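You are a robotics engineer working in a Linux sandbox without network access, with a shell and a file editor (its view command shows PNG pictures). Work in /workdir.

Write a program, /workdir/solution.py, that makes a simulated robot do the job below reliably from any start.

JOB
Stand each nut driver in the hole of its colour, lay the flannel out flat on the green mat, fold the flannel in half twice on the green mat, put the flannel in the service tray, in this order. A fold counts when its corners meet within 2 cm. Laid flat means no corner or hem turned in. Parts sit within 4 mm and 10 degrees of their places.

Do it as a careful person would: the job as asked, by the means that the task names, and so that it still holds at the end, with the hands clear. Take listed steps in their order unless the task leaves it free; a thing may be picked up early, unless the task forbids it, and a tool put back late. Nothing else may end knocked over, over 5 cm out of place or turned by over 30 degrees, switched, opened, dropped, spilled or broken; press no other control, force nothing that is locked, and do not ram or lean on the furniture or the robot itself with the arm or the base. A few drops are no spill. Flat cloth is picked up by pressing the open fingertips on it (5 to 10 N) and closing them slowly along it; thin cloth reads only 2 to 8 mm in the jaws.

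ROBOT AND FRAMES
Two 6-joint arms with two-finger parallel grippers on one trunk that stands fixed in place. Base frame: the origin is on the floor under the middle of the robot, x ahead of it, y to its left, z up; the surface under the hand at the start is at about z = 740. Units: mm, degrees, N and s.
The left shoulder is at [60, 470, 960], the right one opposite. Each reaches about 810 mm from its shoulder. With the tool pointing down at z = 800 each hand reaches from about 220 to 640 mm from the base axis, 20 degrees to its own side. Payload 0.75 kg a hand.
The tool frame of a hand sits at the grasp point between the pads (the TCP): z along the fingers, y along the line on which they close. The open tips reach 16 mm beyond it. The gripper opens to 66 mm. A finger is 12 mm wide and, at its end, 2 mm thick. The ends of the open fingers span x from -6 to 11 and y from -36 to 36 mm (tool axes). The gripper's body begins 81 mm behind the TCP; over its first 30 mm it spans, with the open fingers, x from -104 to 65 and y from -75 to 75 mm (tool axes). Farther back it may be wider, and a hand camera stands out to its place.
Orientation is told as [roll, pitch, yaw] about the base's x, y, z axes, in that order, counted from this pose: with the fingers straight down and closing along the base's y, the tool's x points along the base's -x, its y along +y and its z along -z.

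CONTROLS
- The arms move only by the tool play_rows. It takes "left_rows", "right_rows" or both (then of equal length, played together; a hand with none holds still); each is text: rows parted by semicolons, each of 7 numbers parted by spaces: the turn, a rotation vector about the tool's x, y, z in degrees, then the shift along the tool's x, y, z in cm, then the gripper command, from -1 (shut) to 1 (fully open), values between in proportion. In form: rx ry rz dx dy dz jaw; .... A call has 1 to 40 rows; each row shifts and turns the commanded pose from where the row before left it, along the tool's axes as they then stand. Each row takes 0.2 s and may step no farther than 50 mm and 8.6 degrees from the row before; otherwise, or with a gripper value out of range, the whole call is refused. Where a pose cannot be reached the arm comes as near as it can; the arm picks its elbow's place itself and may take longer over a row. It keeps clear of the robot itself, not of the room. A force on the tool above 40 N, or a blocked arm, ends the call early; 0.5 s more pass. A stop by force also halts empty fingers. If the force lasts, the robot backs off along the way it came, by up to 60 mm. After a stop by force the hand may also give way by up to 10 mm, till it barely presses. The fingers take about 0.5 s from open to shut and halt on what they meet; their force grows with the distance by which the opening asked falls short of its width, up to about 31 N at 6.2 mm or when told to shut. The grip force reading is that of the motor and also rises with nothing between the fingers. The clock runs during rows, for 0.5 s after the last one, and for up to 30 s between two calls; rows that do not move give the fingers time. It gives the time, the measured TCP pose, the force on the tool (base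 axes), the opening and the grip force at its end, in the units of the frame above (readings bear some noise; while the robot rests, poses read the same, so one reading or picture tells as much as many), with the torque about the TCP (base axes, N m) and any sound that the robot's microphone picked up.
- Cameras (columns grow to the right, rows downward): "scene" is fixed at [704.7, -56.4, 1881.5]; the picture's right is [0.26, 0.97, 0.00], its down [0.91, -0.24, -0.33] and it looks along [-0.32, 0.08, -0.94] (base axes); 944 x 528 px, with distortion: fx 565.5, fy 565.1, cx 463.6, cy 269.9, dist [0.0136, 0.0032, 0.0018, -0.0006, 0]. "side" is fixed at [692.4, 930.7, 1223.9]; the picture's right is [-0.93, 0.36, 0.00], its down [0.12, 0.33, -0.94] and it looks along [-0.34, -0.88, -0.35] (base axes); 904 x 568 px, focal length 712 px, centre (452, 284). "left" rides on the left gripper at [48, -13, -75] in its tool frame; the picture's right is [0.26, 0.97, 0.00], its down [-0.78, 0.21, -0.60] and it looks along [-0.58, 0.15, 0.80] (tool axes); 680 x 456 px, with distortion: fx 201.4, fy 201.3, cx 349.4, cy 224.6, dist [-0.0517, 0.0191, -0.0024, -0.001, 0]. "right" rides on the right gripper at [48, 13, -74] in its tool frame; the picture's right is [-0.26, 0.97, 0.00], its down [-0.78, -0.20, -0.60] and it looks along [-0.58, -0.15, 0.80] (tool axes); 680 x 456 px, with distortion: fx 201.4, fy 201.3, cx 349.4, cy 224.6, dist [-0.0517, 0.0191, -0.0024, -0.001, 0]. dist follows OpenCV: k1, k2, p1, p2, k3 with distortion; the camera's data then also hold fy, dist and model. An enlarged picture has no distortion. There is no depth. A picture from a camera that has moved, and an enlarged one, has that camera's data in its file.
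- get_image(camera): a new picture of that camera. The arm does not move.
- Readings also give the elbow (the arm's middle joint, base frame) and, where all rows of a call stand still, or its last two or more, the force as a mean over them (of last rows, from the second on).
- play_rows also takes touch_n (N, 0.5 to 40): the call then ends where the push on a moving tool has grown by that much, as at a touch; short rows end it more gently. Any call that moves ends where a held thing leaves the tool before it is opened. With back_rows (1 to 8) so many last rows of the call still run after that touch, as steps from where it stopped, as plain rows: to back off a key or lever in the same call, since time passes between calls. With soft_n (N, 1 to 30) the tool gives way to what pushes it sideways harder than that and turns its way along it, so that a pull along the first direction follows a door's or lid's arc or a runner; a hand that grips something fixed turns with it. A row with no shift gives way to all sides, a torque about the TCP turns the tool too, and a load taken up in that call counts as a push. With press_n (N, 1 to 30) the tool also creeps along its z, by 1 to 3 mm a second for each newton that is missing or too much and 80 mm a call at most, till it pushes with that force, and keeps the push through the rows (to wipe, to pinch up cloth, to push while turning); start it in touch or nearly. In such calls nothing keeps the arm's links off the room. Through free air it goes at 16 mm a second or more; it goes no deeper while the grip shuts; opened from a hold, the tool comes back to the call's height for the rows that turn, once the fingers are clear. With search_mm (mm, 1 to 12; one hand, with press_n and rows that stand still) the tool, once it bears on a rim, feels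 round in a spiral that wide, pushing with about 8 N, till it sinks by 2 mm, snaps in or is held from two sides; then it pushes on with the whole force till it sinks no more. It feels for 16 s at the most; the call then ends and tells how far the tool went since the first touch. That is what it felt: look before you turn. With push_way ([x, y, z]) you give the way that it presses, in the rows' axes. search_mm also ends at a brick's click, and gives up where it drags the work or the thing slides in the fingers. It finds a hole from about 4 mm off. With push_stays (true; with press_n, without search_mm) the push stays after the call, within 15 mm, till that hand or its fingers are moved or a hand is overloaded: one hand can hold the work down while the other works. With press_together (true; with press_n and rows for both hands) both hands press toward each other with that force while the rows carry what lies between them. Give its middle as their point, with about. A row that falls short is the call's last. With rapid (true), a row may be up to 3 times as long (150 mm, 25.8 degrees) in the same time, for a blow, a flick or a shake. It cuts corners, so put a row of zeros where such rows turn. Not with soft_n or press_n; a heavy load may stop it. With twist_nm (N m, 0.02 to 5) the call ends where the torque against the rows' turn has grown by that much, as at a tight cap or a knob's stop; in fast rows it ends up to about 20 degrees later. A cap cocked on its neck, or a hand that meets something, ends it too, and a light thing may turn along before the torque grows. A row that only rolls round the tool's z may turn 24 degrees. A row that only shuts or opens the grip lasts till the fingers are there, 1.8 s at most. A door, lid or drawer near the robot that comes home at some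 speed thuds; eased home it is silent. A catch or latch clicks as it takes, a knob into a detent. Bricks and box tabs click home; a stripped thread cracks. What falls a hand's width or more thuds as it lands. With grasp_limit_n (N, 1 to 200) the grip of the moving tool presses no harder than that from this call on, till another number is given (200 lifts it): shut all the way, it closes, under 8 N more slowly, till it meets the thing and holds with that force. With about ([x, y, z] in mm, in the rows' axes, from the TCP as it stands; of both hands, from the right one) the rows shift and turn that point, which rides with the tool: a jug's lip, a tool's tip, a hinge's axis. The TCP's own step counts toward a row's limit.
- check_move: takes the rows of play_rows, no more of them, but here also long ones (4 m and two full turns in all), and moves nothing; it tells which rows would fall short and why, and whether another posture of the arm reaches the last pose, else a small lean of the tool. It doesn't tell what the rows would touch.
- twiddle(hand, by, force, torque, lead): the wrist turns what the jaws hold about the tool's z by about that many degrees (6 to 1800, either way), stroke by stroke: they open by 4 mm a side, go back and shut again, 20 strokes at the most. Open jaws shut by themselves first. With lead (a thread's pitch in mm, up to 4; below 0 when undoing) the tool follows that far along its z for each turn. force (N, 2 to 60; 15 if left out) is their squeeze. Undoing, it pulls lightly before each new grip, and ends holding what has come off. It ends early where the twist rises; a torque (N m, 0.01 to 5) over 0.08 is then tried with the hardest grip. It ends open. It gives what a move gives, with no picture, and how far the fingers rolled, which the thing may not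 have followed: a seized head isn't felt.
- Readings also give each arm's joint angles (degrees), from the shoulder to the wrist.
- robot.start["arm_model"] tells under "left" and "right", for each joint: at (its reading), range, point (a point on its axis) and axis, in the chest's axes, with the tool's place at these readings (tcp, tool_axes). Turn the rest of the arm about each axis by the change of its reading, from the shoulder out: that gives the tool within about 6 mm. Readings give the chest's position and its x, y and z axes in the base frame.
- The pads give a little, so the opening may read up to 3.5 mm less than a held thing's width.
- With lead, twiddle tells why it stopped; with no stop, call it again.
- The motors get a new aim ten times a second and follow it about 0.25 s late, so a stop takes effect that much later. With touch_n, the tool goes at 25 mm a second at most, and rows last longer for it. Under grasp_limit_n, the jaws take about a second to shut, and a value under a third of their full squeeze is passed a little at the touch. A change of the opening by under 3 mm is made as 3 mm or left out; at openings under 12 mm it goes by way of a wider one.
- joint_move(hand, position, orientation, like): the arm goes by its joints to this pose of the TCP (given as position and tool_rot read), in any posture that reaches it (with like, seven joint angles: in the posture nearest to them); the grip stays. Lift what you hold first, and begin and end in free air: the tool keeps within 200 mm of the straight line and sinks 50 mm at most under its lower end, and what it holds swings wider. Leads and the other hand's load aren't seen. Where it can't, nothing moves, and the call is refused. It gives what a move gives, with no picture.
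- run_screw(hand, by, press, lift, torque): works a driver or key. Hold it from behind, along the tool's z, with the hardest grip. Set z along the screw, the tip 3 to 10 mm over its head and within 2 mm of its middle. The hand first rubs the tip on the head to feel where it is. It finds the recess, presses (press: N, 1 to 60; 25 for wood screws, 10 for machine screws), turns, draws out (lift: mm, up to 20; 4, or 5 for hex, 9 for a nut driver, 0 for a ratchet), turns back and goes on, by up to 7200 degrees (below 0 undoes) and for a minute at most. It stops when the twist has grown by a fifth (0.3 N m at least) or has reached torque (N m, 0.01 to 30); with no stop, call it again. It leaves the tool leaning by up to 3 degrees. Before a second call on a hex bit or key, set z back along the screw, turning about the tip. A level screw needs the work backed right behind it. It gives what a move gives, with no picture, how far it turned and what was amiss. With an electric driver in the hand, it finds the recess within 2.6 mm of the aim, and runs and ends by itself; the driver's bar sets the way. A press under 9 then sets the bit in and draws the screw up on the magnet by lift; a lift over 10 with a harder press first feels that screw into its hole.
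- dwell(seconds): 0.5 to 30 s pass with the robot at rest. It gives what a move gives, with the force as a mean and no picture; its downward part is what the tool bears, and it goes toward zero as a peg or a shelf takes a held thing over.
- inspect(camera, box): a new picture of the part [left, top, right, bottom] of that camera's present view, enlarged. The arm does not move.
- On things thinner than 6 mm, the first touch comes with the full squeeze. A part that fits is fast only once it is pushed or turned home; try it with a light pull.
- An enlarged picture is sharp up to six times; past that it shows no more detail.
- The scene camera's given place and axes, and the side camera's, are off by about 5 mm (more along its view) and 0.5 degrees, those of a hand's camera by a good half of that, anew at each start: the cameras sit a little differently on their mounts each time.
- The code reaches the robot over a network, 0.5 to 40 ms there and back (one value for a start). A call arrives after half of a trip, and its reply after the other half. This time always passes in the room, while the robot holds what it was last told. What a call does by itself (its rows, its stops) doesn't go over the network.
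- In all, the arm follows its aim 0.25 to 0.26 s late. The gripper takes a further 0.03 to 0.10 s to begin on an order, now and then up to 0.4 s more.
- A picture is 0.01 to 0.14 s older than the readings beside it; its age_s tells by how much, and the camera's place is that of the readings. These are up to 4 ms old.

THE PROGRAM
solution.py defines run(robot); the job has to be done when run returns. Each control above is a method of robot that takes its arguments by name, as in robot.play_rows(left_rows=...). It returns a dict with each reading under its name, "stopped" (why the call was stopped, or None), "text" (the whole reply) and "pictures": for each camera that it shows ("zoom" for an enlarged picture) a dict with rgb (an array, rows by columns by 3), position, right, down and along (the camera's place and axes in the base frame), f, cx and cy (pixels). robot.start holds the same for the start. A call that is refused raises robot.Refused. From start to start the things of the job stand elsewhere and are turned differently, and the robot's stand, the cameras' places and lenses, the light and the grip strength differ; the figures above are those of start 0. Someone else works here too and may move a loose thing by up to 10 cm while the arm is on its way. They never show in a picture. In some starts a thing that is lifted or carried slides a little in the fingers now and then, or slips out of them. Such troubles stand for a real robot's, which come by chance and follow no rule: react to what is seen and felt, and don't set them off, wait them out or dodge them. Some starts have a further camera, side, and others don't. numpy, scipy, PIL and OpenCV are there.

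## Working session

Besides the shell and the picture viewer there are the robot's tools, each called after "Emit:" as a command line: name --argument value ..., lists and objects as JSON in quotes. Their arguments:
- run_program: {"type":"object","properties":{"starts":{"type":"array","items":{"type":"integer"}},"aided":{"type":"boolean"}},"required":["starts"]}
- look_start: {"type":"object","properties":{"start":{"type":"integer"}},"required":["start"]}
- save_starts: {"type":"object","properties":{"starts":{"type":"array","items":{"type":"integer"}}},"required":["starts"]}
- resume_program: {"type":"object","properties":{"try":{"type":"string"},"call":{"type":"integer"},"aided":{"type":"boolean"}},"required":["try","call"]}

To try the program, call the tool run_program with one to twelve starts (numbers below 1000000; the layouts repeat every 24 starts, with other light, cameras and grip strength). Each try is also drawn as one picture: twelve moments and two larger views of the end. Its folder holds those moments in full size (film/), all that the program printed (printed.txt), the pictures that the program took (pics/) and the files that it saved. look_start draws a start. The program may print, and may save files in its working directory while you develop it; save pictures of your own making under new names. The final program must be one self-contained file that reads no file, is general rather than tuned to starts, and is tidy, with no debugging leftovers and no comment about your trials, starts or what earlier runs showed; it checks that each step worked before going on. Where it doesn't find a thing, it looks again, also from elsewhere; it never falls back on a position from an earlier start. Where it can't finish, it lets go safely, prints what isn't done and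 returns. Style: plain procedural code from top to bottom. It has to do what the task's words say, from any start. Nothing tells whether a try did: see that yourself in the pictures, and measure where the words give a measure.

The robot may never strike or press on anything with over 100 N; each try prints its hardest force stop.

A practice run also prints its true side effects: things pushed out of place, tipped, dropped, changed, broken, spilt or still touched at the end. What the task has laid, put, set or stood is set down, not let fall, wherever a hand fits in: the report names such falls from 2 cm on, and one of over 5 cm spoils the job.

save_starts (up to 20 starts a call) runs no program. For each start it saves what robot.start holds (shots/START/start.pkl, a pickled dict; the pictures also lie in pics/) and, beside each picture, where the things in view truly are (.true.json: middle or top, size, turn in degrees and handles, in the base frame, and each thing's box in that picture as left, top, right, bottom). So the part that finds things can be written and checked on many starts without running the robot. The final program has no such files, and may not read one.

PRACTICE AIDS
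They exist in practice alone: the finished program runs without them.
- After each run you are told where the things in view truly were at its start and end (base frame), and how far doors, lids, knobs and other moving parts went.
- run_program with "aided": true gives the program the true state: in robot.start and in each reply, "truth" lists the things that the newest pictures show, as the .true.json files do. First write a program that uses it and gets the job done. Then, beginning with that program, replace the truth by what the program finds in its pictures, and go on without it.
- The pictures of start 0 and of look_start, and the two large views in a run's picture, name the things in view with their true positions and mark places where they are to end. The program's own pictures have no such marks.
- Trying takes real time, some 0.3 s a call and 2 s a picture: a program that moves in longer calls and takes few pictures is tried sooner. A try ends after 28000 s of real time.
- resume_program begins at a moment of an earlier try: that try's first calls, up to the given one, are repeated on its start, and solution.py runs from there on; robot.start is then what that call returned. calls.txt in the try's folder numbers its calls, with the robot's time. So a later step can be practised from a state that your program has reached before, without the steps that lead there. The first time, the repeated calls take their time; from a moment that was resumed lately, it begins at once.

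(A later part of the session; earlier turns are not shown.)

```bash
cd /workdir; ls; ls dev runs; cat dev/base.py; cat dev/arm.py
```

```text
dev
pics
runs
shots
solution.py
start0
dev:
arm.py
base.py
calib.py
calib2.py
calib_res.pkl
m0.jpg
m1.jpg
m2.jpg
m3.jpg
mont.py
montage.py
v.jpg
v2.jpg

runs:
003_start0
004_start0
005_start0
006_start0
007_start0
007_start1
007_start2
007_start3
007_start5
007_start6
import time, pickle
import numpy as np, cv2
from scipy.spatial.transform import Rotation as Rot
np.set_printoptions(precision=1, suppress=True, linewidth=200)
DOWN = np.diag([-1.0, 1.0, -1.0])
def unit(v):
    v = np.asarray(v, float); return v / (np.linalg.norm(v) + 1e-12)
def rpy_to_mat(a): return Rot.from_euler('xyz', a, degrees=True).as_matrix() @ DOWN
def mat_to_rpy(R): return Rot.from_matrix(R @ DOWN).as_euler('xyz', degrees=True)
def rotv(v): return Rot.from_rotvec(v, degrees=True).as_matrix()
def turn_of(R): return Rot.from_matrix(R).as_rotvec(degrees=True)
def read_pose(r, h): return np.array(r[h + '_position'], float), rpy_to_mat(r[h + '_tool_rot'])
def project(c, P):
    d = np.asarray(P, float) - c['position']
    z = d @ c['along']; x = d @ c['right'] / z; y = d @ c['down'] / z
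    k = c.get('dist')
    if k is not None:
        r2 = x * x + y * y; g = 1 + k[0] * r2 + k[1] * r2 ** 2 + k[4] * r2 ** 3
        x, y = x * g + 2 * k[2] * x * y + k[3] * (r2 + 2 * x * x), y * g + k[2] * (r2 + 2 * y * y) + 2 * k[3] * x * y
    return np.stack([c['cx'] + c['f'] * x, c['cy'] + c.get('fy', c['f']) * y], -1)
def rows_between(p0, R0, p1, R1, jaw, step=30., ang=7., n=None):
    w = turn_of(R0.T @ R1)
    if n is None: n = max(1, int(np.ceil(max(np.linalg.norm(p1 - p0) / step, np.linalg.norm(w) / ang))))
    rows = []
    for i in range(n):
        R = R0 @ rotv(w * i / n)
        rows.append(list(w / n) + list(R.T @ (p1 - p0) / n / 10) + [jaw])
    return rows
def fmt(rows): return '; '.join(' '.join('%.4f' % v for v in r) for r in rows)
def things(r):
    return {o['name'] + ('_top' if 'top' in o and o['name']=='service tray' else ''): o for o in r['truth']} if isinstance(r['truth'], list) else {o['name'] + ('_top' if 'top' in o and o['name']=='service tray' else ''): o for o in r['truth']['things']}
from types import SimpleNamespace
S = SimpleNamespace(robot=None, last=None, cmd={}, jaw={}, T0=0)
HANDS=('left','right')
SHOULDER = {'left': np.array([60., 470., 960.]), 'right': np.array([60., -470., 960.])}
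def Rz(a): return rotv([0,0,a])
def Ry(a): return rotv([0,a,0])
def ik(h, p, R):
    W = np.asarray(p,float) - 199.75*R[:,2] - SHOULDER[h]
    q1 = np.degrees(np.arctan2(W[1], W[0])); r = np.hypot(W[0], W[1])
    L1, L2, dl = 305.84, 300., 11.22
    c = (r*r + W[2]**2 - L1*L1 - L2*L2)/(2*L1*L2)
    if abs(c) > 1: return None
    g = np.arccos(c)
    q2 = np.degrees(np.arctan2(r, W[2]) - np.arctan2(L2*np.sin(g), L1+L2*np.cos(g))) - dl
    q3 = np.degrees(g) + dl
    M = (Rz(q1) @ Ry(q2+q3)).T @ R
    q5 = np.degrees(np.arccos(np.clip(M[2,2],-1,1)))
    q4 = np.degrees(np.arctan2(M[1,2], M[0,2])); q6 = np.degrees(np.arctan2(M[2,1], -M[2,0]))
    return np.array([q1,q2,q3,q4,q5,q6])
def tool(yaw, lean=0, toward=0):
    """fingers down, turned by yaw, then leaning so that the tips point toward that azimuth"""
    a=np.radians(toward)
    return rotv(lean*np.array([np.sin(a),-np.cos(a),0])) @ Rz(yaw) @ DOWN
def jaw_for(w): return w/33.-1
def begin(robot):
    S.robot=robot; S.last=robot.start; S.T0=time.time()
    for h in HANDS:
        S.cmd[h]=read_pose(S.last,h); S.jaw[h]=1.0 if S.last[h+'_width']>20 else -1.
def pose(h): return read_pose(S.last,h)
def force(h): return np.array(S.last[h+'_ft_force'])
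def report(tag,hs):
    r=S.last
    print('%-8s real %.0f t %.1f'%(tag,time.time()-S.T0,r['t']), *['| %s p %s e %s F %s w %.1f g %.1f'%(h[0],pose(h)[0],pose(h)[0]-S.cmd[h][0],force(h),r[h+'_width'],r[h+'_grasp_force']) for h in hs], r['stopped'] or '')
def play(rows, tag='', **k):
    n=max(len(v) for v in rows.values())
    for h in rows: rows[h]=rows[h]+[[0]*6+[rows[h][-1][6]]]*(n-len(rows[h]))
    for i in range(0,n,40):
        r=S.robot.play_rows(**{h+'_rows':fmt(v[i:i+40]) for h,v in rows.items()},**k)
        S.last=r
        for h,v in rows.items():
            p,R=S.cmd[h]
            for row in v[i:i+40]:
                p=p+R@np.array(row[3:6])*10; R=R@rotv(row[:3])
            S.cmd[h]=(p,R); S.jaw[h]=v[i:i+40][-1][6]
        report(tag,rows)
        if r['stopped'] or 'press_n' in k:
            for h in rows: S.cmd[h]=pose(h)
        if r['stopped']: break
    return r
def path_rows(h, pts, step=30., jaw=None):
    p,R=S.cmd[h]; rows=[]
    for q in pts:
        q,Q = q if isinstance(q,tuple) else (q,R)
        q=np.array(q,float)
        rows+=rows_between(p,R,q,Q,S.jaw[h] if jaw is None else jaw,step); p,R=q,Q
    return rows
def go(h,*pts,step=30.,jaw=None,tag='go',**k): return play({h:path_rows(h,pts,step,jaw)},tag,**k)
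def grip(h,jaw,n=1,**k):
    return play({h:[[0]*6+[j] for j in np.linspace(S.jaw[h],jaw,n+1)[1:]]},'grip',**k)
def zoom(cam,P,half):
    c=S.robot.start['pictures'][cam] if cam in S.robot.start['pictures'] else S.robot.get_image(camera=cam)['pictures'][cam]
    u,v=project(c,P); hh,ww=c['rgb'].shape[:2]
    b=half*c['f']/((np.array(P)-c['position'])@c['along']); a=b*ww/hh
    r=S.robot.inspect(camera=cam,box=[int(max(0,u-a)),int(max(0,v-b)),int(min(ww,u+a)),int(min(hh,v+b))])
    S.truth=r.get('truth')
    return r['pictures']['zoom']
def flannel():
    f=[o for o in S.truth if o['name']=='flannel']
    if f: print('   flannel',f[0]['own_corners'],'open',f[0]['lies_open'],'top',f[0]['top_z'], {k:v for k,v in f[0].items() if k not in ('own_corners','lies_open','top_z','name','corners','centre')})
    return f[0] if f else None
def pinch(h,xy,R,w=40,press=7,n=8):
    p=np.array([xy[0],xy[1],740.])-R[:,2]*16
    go(h,(p+[0,0,60],R),jaw=jaw_for(w))
    go(h,p+[0,0,18])
    go(h,p+[0,0,-15],step=5,touch_n=4,tag='touch')
    grip(h,S.jaw[h],3,press_n=press,push_way=list(R.T@[0,0,-1]))
    grip(h,-1,n,press_n=press,push_way=list(R.T@[0,0,-1]))
    grip(h,-1,2)
TIP=16.
def ok(h,p,R,m=1.):
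    q=ik(h,p,R)
    return q is not None and q[1]<70-2.5*m and q[2]>11.2+20*m and q[2]<170 and q[4]<120 and abs(q[3])<170 and abs(q[5])<170
def azim(h,p): return np.degrees(np.arctan2(p[1]-SHOULDER[h][1],p[0]-SHOULDER[h][0]))
def air_pose(h,tip,yaw,lean0=0):
    for lean in np.arange(lean0,100,1.):
        R=tool(yaw,lean,azim(h,tip))
        if ok(h,tip-TIP*R[:,2],R): return R
    return None
def wrap(a,m=180): return (a+m/2)%m-m/2
def pinch_pose(h,xy,closing=None,dev_cost=1.):
    tip=np.array([xy[0],xy[1],738.]); az=azim(h,tip); best=None
    for yaw in az+np.arange(-130,131,5.):
        dev=0 if closing is None else abs(wrap(yaw+90-closing))
        for lean in range(0,49,3):
            R=tool(yaw,lean,yaw)
            if ok(h,tip-TIP*R[:,2],R) and ok(h,tip+[0,0,70]-TIP*R[:,2],R):
                c=dev*dev_cost+lean*.7+abs(yaw-az)*.05
                if best is None or c<best[0]: best=(c,yaw,lean,R)
                break
    if best: print('   pinch pose',h,np.round(xy),'yaw %.0f lean %.0f'%best[1:3])
    return best and best[3]
def yaw_of(R):
    z=R[:,2]; ax=np.cross(z,[0,0,-1]); s=np.linalg.norm(ax)
    Q=R if s<1e-6 else rotv(ax/s*np.degrees(np.arctan2(s,-z[2])))@R
    return np.degrees(np.arctan2(-Q[1,0],-Q[0,0]))
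def tip_cmd(h): p,R=S.cmd[h]; return p+TIP*R[:,2]
def tip_now(h): p,R=pose(h); return p+TIP*R[:,2]
def fix(h,tip,R):
    """lean outward till reachable"""
    a=np.radians(azim(h,tip)); ax=np.array([np.sin(a),-np.cos(a),0])
    for l in np.arange(0,100,1.):
        Q=rotv(l*ax)@R
        if ok(h,tip-TIP*Q[:,2],Q,.7): return Q
    print('   UNREACHABLE',h,tip); return R
def lean_vec(R):
    z=R[:,2]; s=np.hypot(z[0],z[1])
    return np.zeros(2) if s<1e-6 else z[:2]/s*np.degrees(np.arctan2(s,-z[2]))
def carry(paths,step=25.,jaw=None,tag='carry',**k):
    """paths: hand -> list of tip or (tip,R); all of equal count"""
    hs=list(paths); cur={h:(tip_cmd(h),S.cmd[h][1]) for h in hs}; seq={h:[S.cmd[h]] for h in hs}
    for i in range(len(paths[hs[0]])):
        nxt={}
        for h in hs:
            q=paths[h][i]
            if isinstance(q,tuple): nxt[h]=(np.array(q[0],float),q[1])
            else: q=np.array(q,float); nxt[h]=(q,fix(h,q,tool(yaw_of(cur[h][1]))))
        dy={h:wrap(yaw_of(nxt[h][1])-azim(h,nxt[h][0]),360)+azim(h,nxt[h][0])-wrap(yaw_of(cur[h][1])-azim(h,cur[h][0]),360)-azim(h,cur[h][0]) for h in hs}
        n=max(int(np.ceil(max(np.linalg.norm(nxt[h][0]-cur[h][0])/step,np.hypot(dy[h],np.linalg.norm(lean_vec(nxt[h][1])-lean_vec(cur[h][1])))/7,1))) for h in hs)
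        for h in hs:
            (a,A),(b,B)=cur[h],nxt[h]
            for j in range(1,n+1):
                t=a+(b-a)*j/n; lv=lean_vec(A)+(lean_vec(B)-lean_vec(A))*j/n
                R=fix(h,t,tool(yaw_of(A)+dy[h]*j/n,np.linalg.norm(lv),np.degrees(np.arctan2(lv[1],lv[0]))))
                seq[h].append((t-TIP*R[:,2],R))
        cur=nxt
    rows={h:[] for h in hs}
    for j in range(1,len(seq[hs[0]])):
        n=max(len(rows_between(*seq[h][j-1],*seq[h][j],0,49,8.5)) for h in hs)
        for h in hs: rows[h]+=rows_between(*seq[h][j-1],*seq[h][j],S.jaw[h] if jaw is None else jaw,n=n)
    return play(rows,tag,**k)
def P3(xy,z): return np.array([xy[0],xy[1],z],float)
def pinch(h,xy,closing=None,w=36,press=6,n=4,over=110,dev_cost=1.):
    R=pinch_pose(h,xy,closing,dev_cost)
    t=tip_cmd(h)
    carry({h:[(P3(t,max(t[2],740+over)),S.cmd[h][1]),(P3(xy,740+over),R),(P3(xy,760),R)]},step=45,jaw=jaw_for(w))
    e=tip_now(h)-tip_cmd(h)
    go(h,S.cmd[h][0]-[e[0],e[1],35],step=5,touch_n=4,tag='touch')
    grip(h,S.jaw[h],2,press_n=press,push_way=list(R.T@[0,0,-1]))
    grip(h,-1,n,press_n=press,push_way=list(R.T@[0,0,-1]))
    S.cmd[h]=(S.cmd[h][0]-[0,0,8],S.cmd[h][1])
def release(hs,w=30,up=70):
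    play({h:[[0]*6+[jaw_for(w)]]*2 for h in hs},'open')
    carry({h:[(tip_cmd(h)+[0,0,up],S.cmd[h][1])] for h in hs})
PARK={'left':[250,430,1000],'right':[250,-520,1000]}
def park(hs=HANDS): carry({h:[P3(tip_cmd(h),max(900,tip_cmd(h)[2])),(PARK[h],tool(0))] for h in hs},step=45)
def look(C=(440,-128,740),side=True):
    if side and 'side' in S.robot.start['pictures']: zoom('side',np.array(C)+[0,0,30],170)
    zoom('scene',C,270); f=flannel()
    c=np.array(f['own_corners']); print('   sides',np.linalg.norm(c-np.roll(c,-1,0),axis=1),'diag',np.linalg.norm(c[:2]-c[2:],axis=1))
    return c
def inset(c,toward,d=22): c=np.array(c[:2]); return c+d*unit(np.array(toward[:2])-c)
def ang(v): return np.degrees(np.arctan2(v[1],v[0]))
SC=None
def zoom(cam,P,half):
    if not hasattr(S,'cams'): S.cams={}
    if cam not in S.cams: S.cams[cam]=S.robot.start['pictures'][cam] if cam in S.robot.start['pictures'] else S.robot.get_image(camera=cam)['pictures'][cam]
    c=S.cams[cam]
    u,v=project(c,P); hh,ww=c['rgb'].shape[:2]
    b=half*c['f']/((np.array(P)-c['position'])@c['along']); a=b*ww/hh
    r=S.robot.inspect(camera=cam,box=[int(max(0,u-a)),int(max(0,v-b)),int(min(ww,u+a)),int(min(hh,v+b))])
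    S.truth=r.get('truth')
    return r['pictures']['zoom']
def look(C=(440,-128,740),side=True):
    if side: zoom('side',np.array(C)+[0,0,30],170)
    zoom('scene',C,270); f=flannel()
    c=np.array(f['own_corners']); print('   sides',np.linalg.norm(c-np.roll(c,-1,0),axis=1),'diag',np.linalg.norm(c[:2]-c[2:],axis=1))
    return c
def resume(robot):
    S.robot=robot; S.T0=time.time(); S.last=robot.dwell(seconds=.5)
    for h in HANDS:
        S.cmd[h]=read_pose(S.last,h); S.jaw[h]=jaw_for(S.last[h+'_width']) if S.last[h+'_width']>12 else -1.
```

```bash
cd /workdir; cat dev/calib.py; cat dev/calib2.py; cat dev/mont.py; tail -n 60 solution.py
```

```text
exec(open('/workdir/dev/base.py').read())
from scipy.optimize import least_squares
from scipy import ndimage as ndi
def sample(img,uv):
    uv=np.asarray(uv,np.float32); sh=uv.shape[:-1]
    return cv2.remap(img,uv.reshape(sh[0],-1,2),None,cv2.INTER_LINEAR,borderValue=0).reshape(sh+img.shape[2:])
def moved(c,x,pivot):
    R=rotv(x[3:]); d=dict(c)
    d['position']=pivot+x[:3]+R@(c['position']-pivot)
    for k in('right','down','along'): d[k]=R@c[k]
    return d
def visible(c,P):
    d=P-c['position']; z=d@c['along']; uv=project(c,P); h,w=c['rgb'].shape[:2]
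    return (z>10)&(np.hypot(d@c['right'],d@c['down'])<2.2*z)&(uv[...,0]>2)&(uv[...,0]<w-3)&(uv[...,1]>2)&(uv[...,1]<h-3)
def mat_edges(c,M,rng):
    img=c['rgb'].astype(np.float32); out=[]
    s=np.arange(-rng-8,rng+8.1,.5)
    for n,half,l in(([1,0,0],200,235),([-1,0,0],200,235),([0,1,0],235,200),([0,-1,0],235,200)):
        n=np.array(n,float); t=np.cross([0,0,1],n)
        base=M+n*half+np.arange(-l+15,l-14,10)[:,None]*t
        P=base[:,None]+s[None,:,None]*n
        uv=project(c,P); v=sample(img,uv); vis=visible(c,P)
        g=(v[...,1]-v[...,0])/(v[...,1]+v[...,0]+10); y=(v[...,1]-v[...,2])/(v[...,1]+v[...,2]+10); b=v[...,1]
        green=(g>.08)&vis&(b>35); wood=(g<.0)&(y<.4)&(y>.02)&(b>70)&vis
        for i in range(len(base)):
            k=np.nonzero(green[i,:-12]&wood[i,12:])[0]
            if len(k)<3: continue
            k=int(np.median(k))+6
            if k<8 or k>len(s)-9: continue
            lum=v[i,k-8:k+9,0]; a,bb=lum[:3].mean(),lum[-3:].mean()
            if bb-a<30: continue
            f=s[k+8]+.25-.5*np.sum((lum-a)/(bb-a))
            out.append((project(c,base[i]+f*n),base[i],t))
    return out
def rings(c,T,rng):
    img=c['rgb'].astype(np.float32); out=[]
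    r=np.arange(-rng-20,rng+20.1,1); yy=np.arange(-130-rng-20,130+rng+20.1,1)
    P=np.stack(np.broadcast_arrays(T[0]+121+r[:,None],T[1]+yy[None],798.),-1)
    v=sample(img,project(c,P))*visible(c,P)[...,None]
    lum=v.max(-1)
    gx,gy=np.mgrid[-16:17,-16:17]; rr=np.hypot(gx,gy)
    ch=v/(v.sum(-1,keepdims=True)+20)
    cols={'blue':ch[...,2]-ch[...,0],'green':ch[...,1]-np.maximum(ch[...,0],ch[...,2]),'yellow':np.minimum(ch[...,0],ch[...,1])-ch[...,2]-.1,'red':ch[...,0]-ch[...,1]-.17}
    for i,name in((1,'blue'),(2,'green'),(3,'yellow'),(5,'red')):
        m=(cols[name]>.06)&(lum>50)
        lab,n=ndi.label(m); best=None
        for j in range(1,n+1):
            a=lab==j; f=ndi.binary_fill_holes(a)
            if 550<f.sum()<1100 and 60<f.sum()-a.sum()<300:
                cx,cy=ndi.center_of_mass(f); p=np.array([T[0]+121+r[0]+cx,T[1]+yy[0]+cy,798.]); q=np.array([T[0]+121,T[1]-130+52*i,798.])
                if np.linalg.norm(p-q)<rng*1.2: out.append((project(c,p),q))
    return out
def fit(c,M,T,pivot,sig=(15,6)):
    x=np.zeros(6)
    for rng in (45,20,8,5):
        cc=moved(c,x,pivot); E=mat_edges(cc,M,rng); G=rings(cc,T,max(rng*.6,12))
        if len(E)<8: return None
        eu=np.array([e[0] for e in E]); ep=np.array([e[1] for e in E]); et=np.array([e[2] for e in E])
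        def res(x):
            cc=moved(c,x,pivot); rays=back(cc,eu)
            N=np.cross(ep-cc['position'],et); N/=np.linalg.norm(N,axis=1)[:,None]
            r=[(N*rays).sum(1)*c['f']]
            for u,q in G: r.append(2*(project(cc,q)-u))
            return np.concatenate(r+[x[:3]/sig[0]*.3,x[3:]/sig[1]*.3])
        o=least_squares(res,x,loss='cauchy',f_scale=rng/12); x=o.x
    cov=np.linalg.inv(o.jac.T@o.jac)*.09
    return x,np.sqrt(np.diag(cov)),len(E),len(G),np.median(np.abs(o.fun))
def back(c,uv):
    uv=np.asarray(uv,float).reshape(-1,1,2)
    K=np.array([[c['f'],0,c['cx']],[0,c.get('fy',c['f']),c['cy']],[0,0,1]])
    xy=cv2.undistortPointsIter(uv,K,np.array(c.get('dist',np.zeros(5)),float),None,None,(3,30,1e-6)).reshape(-1,2)
    d=xy[:,:1]*c['right']+xy[:,1:]*c['down']+c['along']
    return d/np.linalg.norm(d,axis=1)[:,None]
if __name__=='__main__':
    allr={}
    for s in (0,1,2,3,5,6):
        D=pickle.load(open(f'/workdir/runs/007_start{s}/calib.pkl','rb')); T=np.array(D['T']); M=D['M']
        print('scene',s,fit(D['scene'],M,T,M))
        allr[s]=[]
        for d in D['data']:
            h=d['h']; p,R=read_pose(d['r'],h); o=fit(d['pic'],M,T,p)
            if o is None: continue
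            allr[s].append(dict(h=h,p=p,R=R,x=o[0],sd=o[1],q=np.array(d['r'][h+'_joint angles']),F=d['r'][h+'_ft_force'],Mo=d['r'][h+'_moment'],cmd=d['cmd'],res=o[4]))
            if s==0 and o[1][:3].max()<1.2: print(h[0],p,np.array(d['r'][h+'_tool_rot']),'dp',o[0][:3],'dr',o[0][3:],'tool',R.T@o[0][3:],o[2:4],'%.2f'%o[4])
    pickle.dump(allr,open('/workdir/dev/calib_res.pkl','wb'))
exec(open('/workdir/dev/base.py').read());exec(open('/workdir/dev/arm.py').read())
A=pickle.load(open('/workdir/dev/calib_res.pkl','rb'))
def jac(h,p,R):
    q=ik(h,p,R); R1=Rz(q[0]); R2=R1@Ry(q[1]); R3=R1@Ry(q[1]+q[2]); R4=R3@Rz(q[3])
    s=SHOULDER[h]; e=s+R2@[59.5,0,300]; w=e+R3@[0,0,300]
    ax=[R1[:,2],R1[:,1],R1[:,1],R3[:,2],R4[:,1],R[:,2]]; pt=[s,s,e,w,w,w]
    J=np.array([np.r_[np.radians(1)*np.cross(a,p-b),a] for a,b in zip(ax,pt)]).T
    ms=[(s*.5+e*.5,.8),(e*.5+w*.5,.5),(w,.2),(p-R[:,2]*120,.8)]
    tq=[sum(m*9.81*np.cross(c-pt[i],[0,0,-1])@ax[i]/1000 for c,m in ms[[0,0,1,2,3,3][i]:]) for i in range(6)]
    return J,np.array(tq),q
np.set_printoptions(precision=2)
for mode in ('joint+tool_t','joint+tool','joint+tool+grav','tool+base'):
  print(mode)
  for s in A:
    for h in HANDS:
        rows=[];y=[];W=[]
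        for d in A[s]:
            if d['h']!=h or d['sd'][:3].max()>2.5 or d['res']>.15: continue
            J,tq,q=jac(h,d['p'],d['R']); R=d['R']; Z=np.zeros((3,3))
            cols=[J,np.vstack([R,Z])]
            if mode!='joint+tool_t': cols.append(np.vstack([Z,R])[:,:2])
            if 'grav' in mode: cols.append((J*tq)[:,1:5])
            if mode=='tool+base': cols=[np.vstack([R,Z]),np.vstack([Z,R]),np.eye(6)]
            rows.append(np.hstack(cols)); y.append(d['x']); W.append(1/np.hypot(d['sd'],[.5,.5,.5,.15,.15,.15]))
        if len(y)<8: continue
        X=np.vstack(rows);Y=np.concatenate(y);W=np.concatenate(W)
        k=np.linalg.solve((X*W[:,None]**2).T@X+np.eye(X.shape[1])*.02,(X*W[:,None]**2).T@Y)
        r=(Y-X@k).reshape(-1,6)
        print(s,h[0],len(y),'raw',np.sqrt((Y.reshape(-1,6)**2).mean(0)).round(1),'res',np.sqrt((r**2).mean(0)).round(1),k.round(1) if mode in('joint+tool','joint+tool+grav') else '')
import sys,cv2,numpy as np
# usage: mont.py out cols width files...
out=sys.argv[1];cols=int(sys.argv[2]);w=int(sys.argv[3]);fs=sys.argv[4:]
ims=[]
for f in fs:
    im=cv2.imread(f); im=cv2.resize(im,(w,int(im.shape[0]*w/im.shape[1])),interpolation=cv2.INTER_AREA)
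    cv2.putText(im,'/'.join(f.split('/')[-3:]).replace('/pics','')[-38:],(4,14),0,.45,(255,255,255),1); ims.append(im)
h=max(i.shape[0] for i in ims)
ims=[np.vstack([i,np.zeros((h-i.shape[0],w,3),np.uint8)]) for i in ims]
while len(ims)%cols: ims.append(np.zeros((h,w,3),np.uint8))
cv2.imwrite(out,np.vstack([np.hstack(ims[i:i+cols]) for i in range(0,len(ims),cols)]),[cv2.IMWRITE_JPEG_QUALITY,90])
    t=tip_cmd(h)
    carry({h:[(P3(t,max(t[2],740+over)),S.cmd[h][1]),(P3(xy,740+over),R),(P3(xy,760),R)]},step=45,jaw=jaw_for(w))
    e=tip_now(h)-tip_cmd(h)
    go(h,S.cmd[h][0]-[e[0],e[1],35],step=5,touch_n=4,tag='touch')
    grip(h,S.jaw[h],2,press_n=press,push_way=list(R.T@[0,0,-1]))
    grip(h,-1,n,press_n=press,push_way=list(R.T@[0,0,-1]))
    S.cmd[h]=(S.cmd[h][0]-[0,0,8],S.cmd[h][1])
def release(hs,w=30,up=70):
    play({h:[[0]*6+[jaw_for(w)]]*2 for h in hs},'open')
    carry({h:[(tip_cmd(h)+[0,0,up],S.cmd[h][1])] for h in hs})
PARK={'left':[250,430,1000],'right':[250,-520,1000]}
def park(hs=HANDS): carry({h:[P3(tip_cmd(h),max(900,tip_cmd(h)[2])),(PARK[h],tool(0))] for h in hs},step=45)
def look(C=(440,-128,740),side=True):
    if side and 'side' in S.robot.start['pictures']: zoom('side',np.array(C)+[0,0,30],170)
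    zoom('scene',C,270); f=flannel()
    c=np.array(f['own_corners']); print('   sides',np.linalg.norm(c-np.roll(c,-1,0),axis=1),'diag',np.linalg.norm(c[:2]-c[2:],axis=1))
    return c
def inset(c,toward,d=22): c=np.array(c[:2]); return c+d*unit(np.array(toward[:2])-c)
def ang(v): return np.degrees(np.arctan2(v[1],v[0]))
SC=None
def zoom(cam,P,half):
    if not hasattr(S,'cams'): S.cams={}
    if cam not in S.cams: S.cams[cam]=S.robot.start['pictures'][cam] if cam in S.robot.start['pictures'] else S.robot.get_image(camera=cam)['pictures'][cam]
    c=S.cams[cam]
    u,v=project(c,P); hh,ww=c['rgb'].shape[:2]
    b=half*c['f']/((np.array(P)-c['position'])@c['along']); a=b*ww/hh
    r=S.robot.inspect(camera=cam,box=[int(max(0,u-a)),int(max(0,v-b)),int(min(ww,u+a)),int(min(hh,v+b))])
    S.truth=r.get('truth')
    return r['pictures']['zoom']
def look(C=(440,-128,740),side=True):
    if side: zoom('side',np.array(C)+[0,0,30],170)
    zoom('scene',C,270); f=flannel()
    c=np.array(f['own_corners']); print('   sides',np.linalg.norm(c-np.roll(c,-1,0),axis=1),'diag',np.linalg.norm(c[:2]-c[2:],axis=1))
    return c
def resume(robot):
    S.robot=robot; S.T0=time.time(); S.last=robot.dwell(seconds=.5)
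    for h in HANDS:
        S.cmd[h]=read_pose(S.last,h); S.jaw[h]=jaw_for(S.last[h+'_width']) if S.last[h+'_width']>12 else -1.
def run(robot):
    begin(robot)
    T=[o for o in robot.start['truth'] if o['name']=='service tray' and 'centre' in o][0]['centre']
    M=np.array([T[0]+27,T[1]-410,740.]); out=[]
    rng=np.random.default_rng(T[0]+T[1] if isinstance(T[0],int) else int(T[0]+T[1]))
    park()
    for h in HANDS:
        k=0
        while k<22:
            if h=='left': xy=np.array([T[0]+rng.uniform(-120,120),T[1]+rng.uniform(-350,100)])
            else: xy=M[:2]+[rng.uniform(-160,120),rng.uniform(-200,300)]
            tip=P3(xy,rng.uniform(850,960)); az=azim(h,tip)
            yaw=az+rng.uniform(-70,70); R=tool(yaw,rng.choice([0,0,15,30]),az+rng.uniform(-30,30))
            q=ik(h,tip-TIP*R[:,2],R)
            if not ok(h,tip-TIP*R[:,2],R) or q[4]<20: continue
            k+=1
            carry({h:[(tip,R)]},step=45,jaw=1)
            if k%2==0: carry({h:[(tip+[0,0,10],R),(tip,R)]})
            g=robot.get_image(camera=h)
            out.append(dict(h=h,pic=g['pictures'][h],r={k:v for k,v in S.last.items() if k.startswith(h)},cmd=S.cmd[h]))
        park([h])
    pickle.dump(dict(T=T,M=M,data=out,scene=robot.get_image(camera='scene')['pictures']['scene']),open('calib.pkl','wb'))
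```

View /workdir/start0/pics/000_scene.png

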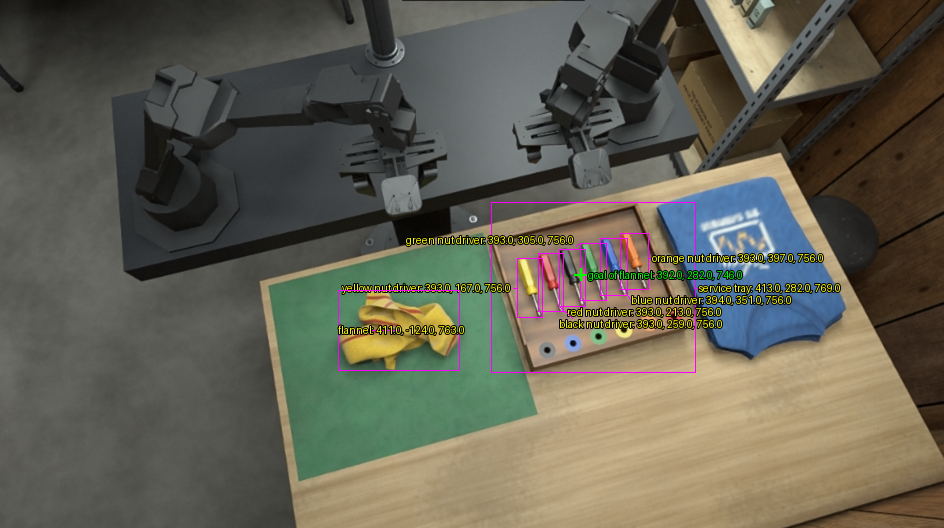

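```bash
cd /workdir; ls runs/007_start0/pics | head -60; python3 dev/mont.py dev/v.jpg 2 900 start0/pics/000_side.png start0/pics/000_left.png runs/007_start0/pics/*left.png 2>/dev/null; python3 dev/mont.py dev/v.jpg 3 640 start0/pics/000_side.png start0/pics/000_left.png start0/pics/000_right.png $(ls runs/007_start0/pics/*left.png | head -6); cat shots/0/pics/000_scene.true.json | head -c 3000
```

```text
000_left.json
000_left.png
000_right.json
000_right.png
000_scene.json
000_scene.png
000_side.json
000_side.png
004_left.json
004_left.png
007_left.json
007_left.png
009_left.json
009_left.png
013_left.json
013_left.png
015_left.json
015_left.png
019_left.json
019_left.png
021_left.json
021_left.png
024_left.json
024_left.png
027_left.json
027_left.png
030_left.json
030_left.png
033_left.json
033_left.png
036_left.json
036_left.png
038_left.json
038_left.png
042_left.json
042_left.png
044_left.json
044_left.png
048_left.json
048_left.png
050_left.json
050_left.png
053_left.json
053_left.png
056_left.json
056_left.png
059_left.json
059_left.png
062_left.json
062_left.png
065_left.json
065_left.png
069_right.json
069_right.png
073_right.json
073_right.png
075_right.json
075_right.png
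079_right.json
079_right.png
{"time_s": 0.0, "things": [{"name": "service tray", "centre": [413.0, 282.0, 769.0], "size": [330.0, 292.0, 58.0], "yaw": -90.0, "tilt": 0, "foot_top_z": [740.0, 798.0], "box": [491, 202, 695, 372]}, {"name": "red nut driver", "centre": [393.0, 213.0, 756.0], "size": [24.0, 20.0, 126.0], "yaw": -90.0, "tilt": 90, "foot_top_z": [746.0, 766.0], "box": [538, 253, 563, 311]}, {"name": "orange nut driver", "centre": [393.0, 397.0, 756.0], "size": [24.0, 20.0, 126.0], "yaw": -90.0, "tilt": 90, "foot_top_z": [746.0, 766.0], "box": [620, 233, 648, 289]}, {"name": "yellow nut driver", "centre": [393.0, 167.0, 756.0], "size": [24.0, 20.0, 126.0], "yaw": -90.0, "tilt": 90, "foot_top_z": [746.0, 766.0], "box": [517, 258, 542, 317]}, {"name": "green nut driver", "centre": [393.0, 305.0, 756.0], "size": [24.0, 20.0, 126.0], "yaw": -90.0, "tilt": 90, "foot_top_z": [746.0, 766.0], "box": [580, 243, 606, 300]}, {"name": "blue nut driver", "centre": [394.0, 351.0, 756.0], "size": [24.0, 20.0, 126.0], "yaw": -90.0, "tilt": 90, "foot_top_z": [746.0, 766.0], "box": [600, 238, 627, 295]}, {"name": "black nut driver", "centre": [393.0, 259.0, 756.0], "size": [24.0, 20.0, 126.0], "yaw": -90.0, "tilt": 90, "foot_top_z": [746.0, 766.0], "box": [559, 249, 585, 306]}, {"name": "flannel", "centre": [411.0, -124.0, 763.0], "corners": [[305.0, -163.0, 741.0], [440.0, -229.0, 765.0], [485.0, -35.0, 753.0], [447.0, -2.0, 744.0]], "top_z": 822.0, "own_corners": [[483.0, -144.0, 743.0], [396.0, -236.0, 744.0], [305.0, -163.0, 741.0], [476.0, -35.0, 741.0]], "lies_open": 0.19, "box": [338, 290, 459, 370]}, {"name": "green mat", "top": [440.0, -128.0, 740.0], "size": [470.0, 400.0], "yaw": -90.0}, {"name": "service tray", "top": [392.0, 282.0, 746.0], "size": [314.0, 234.0], "yaw":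 -90.0}]}
```

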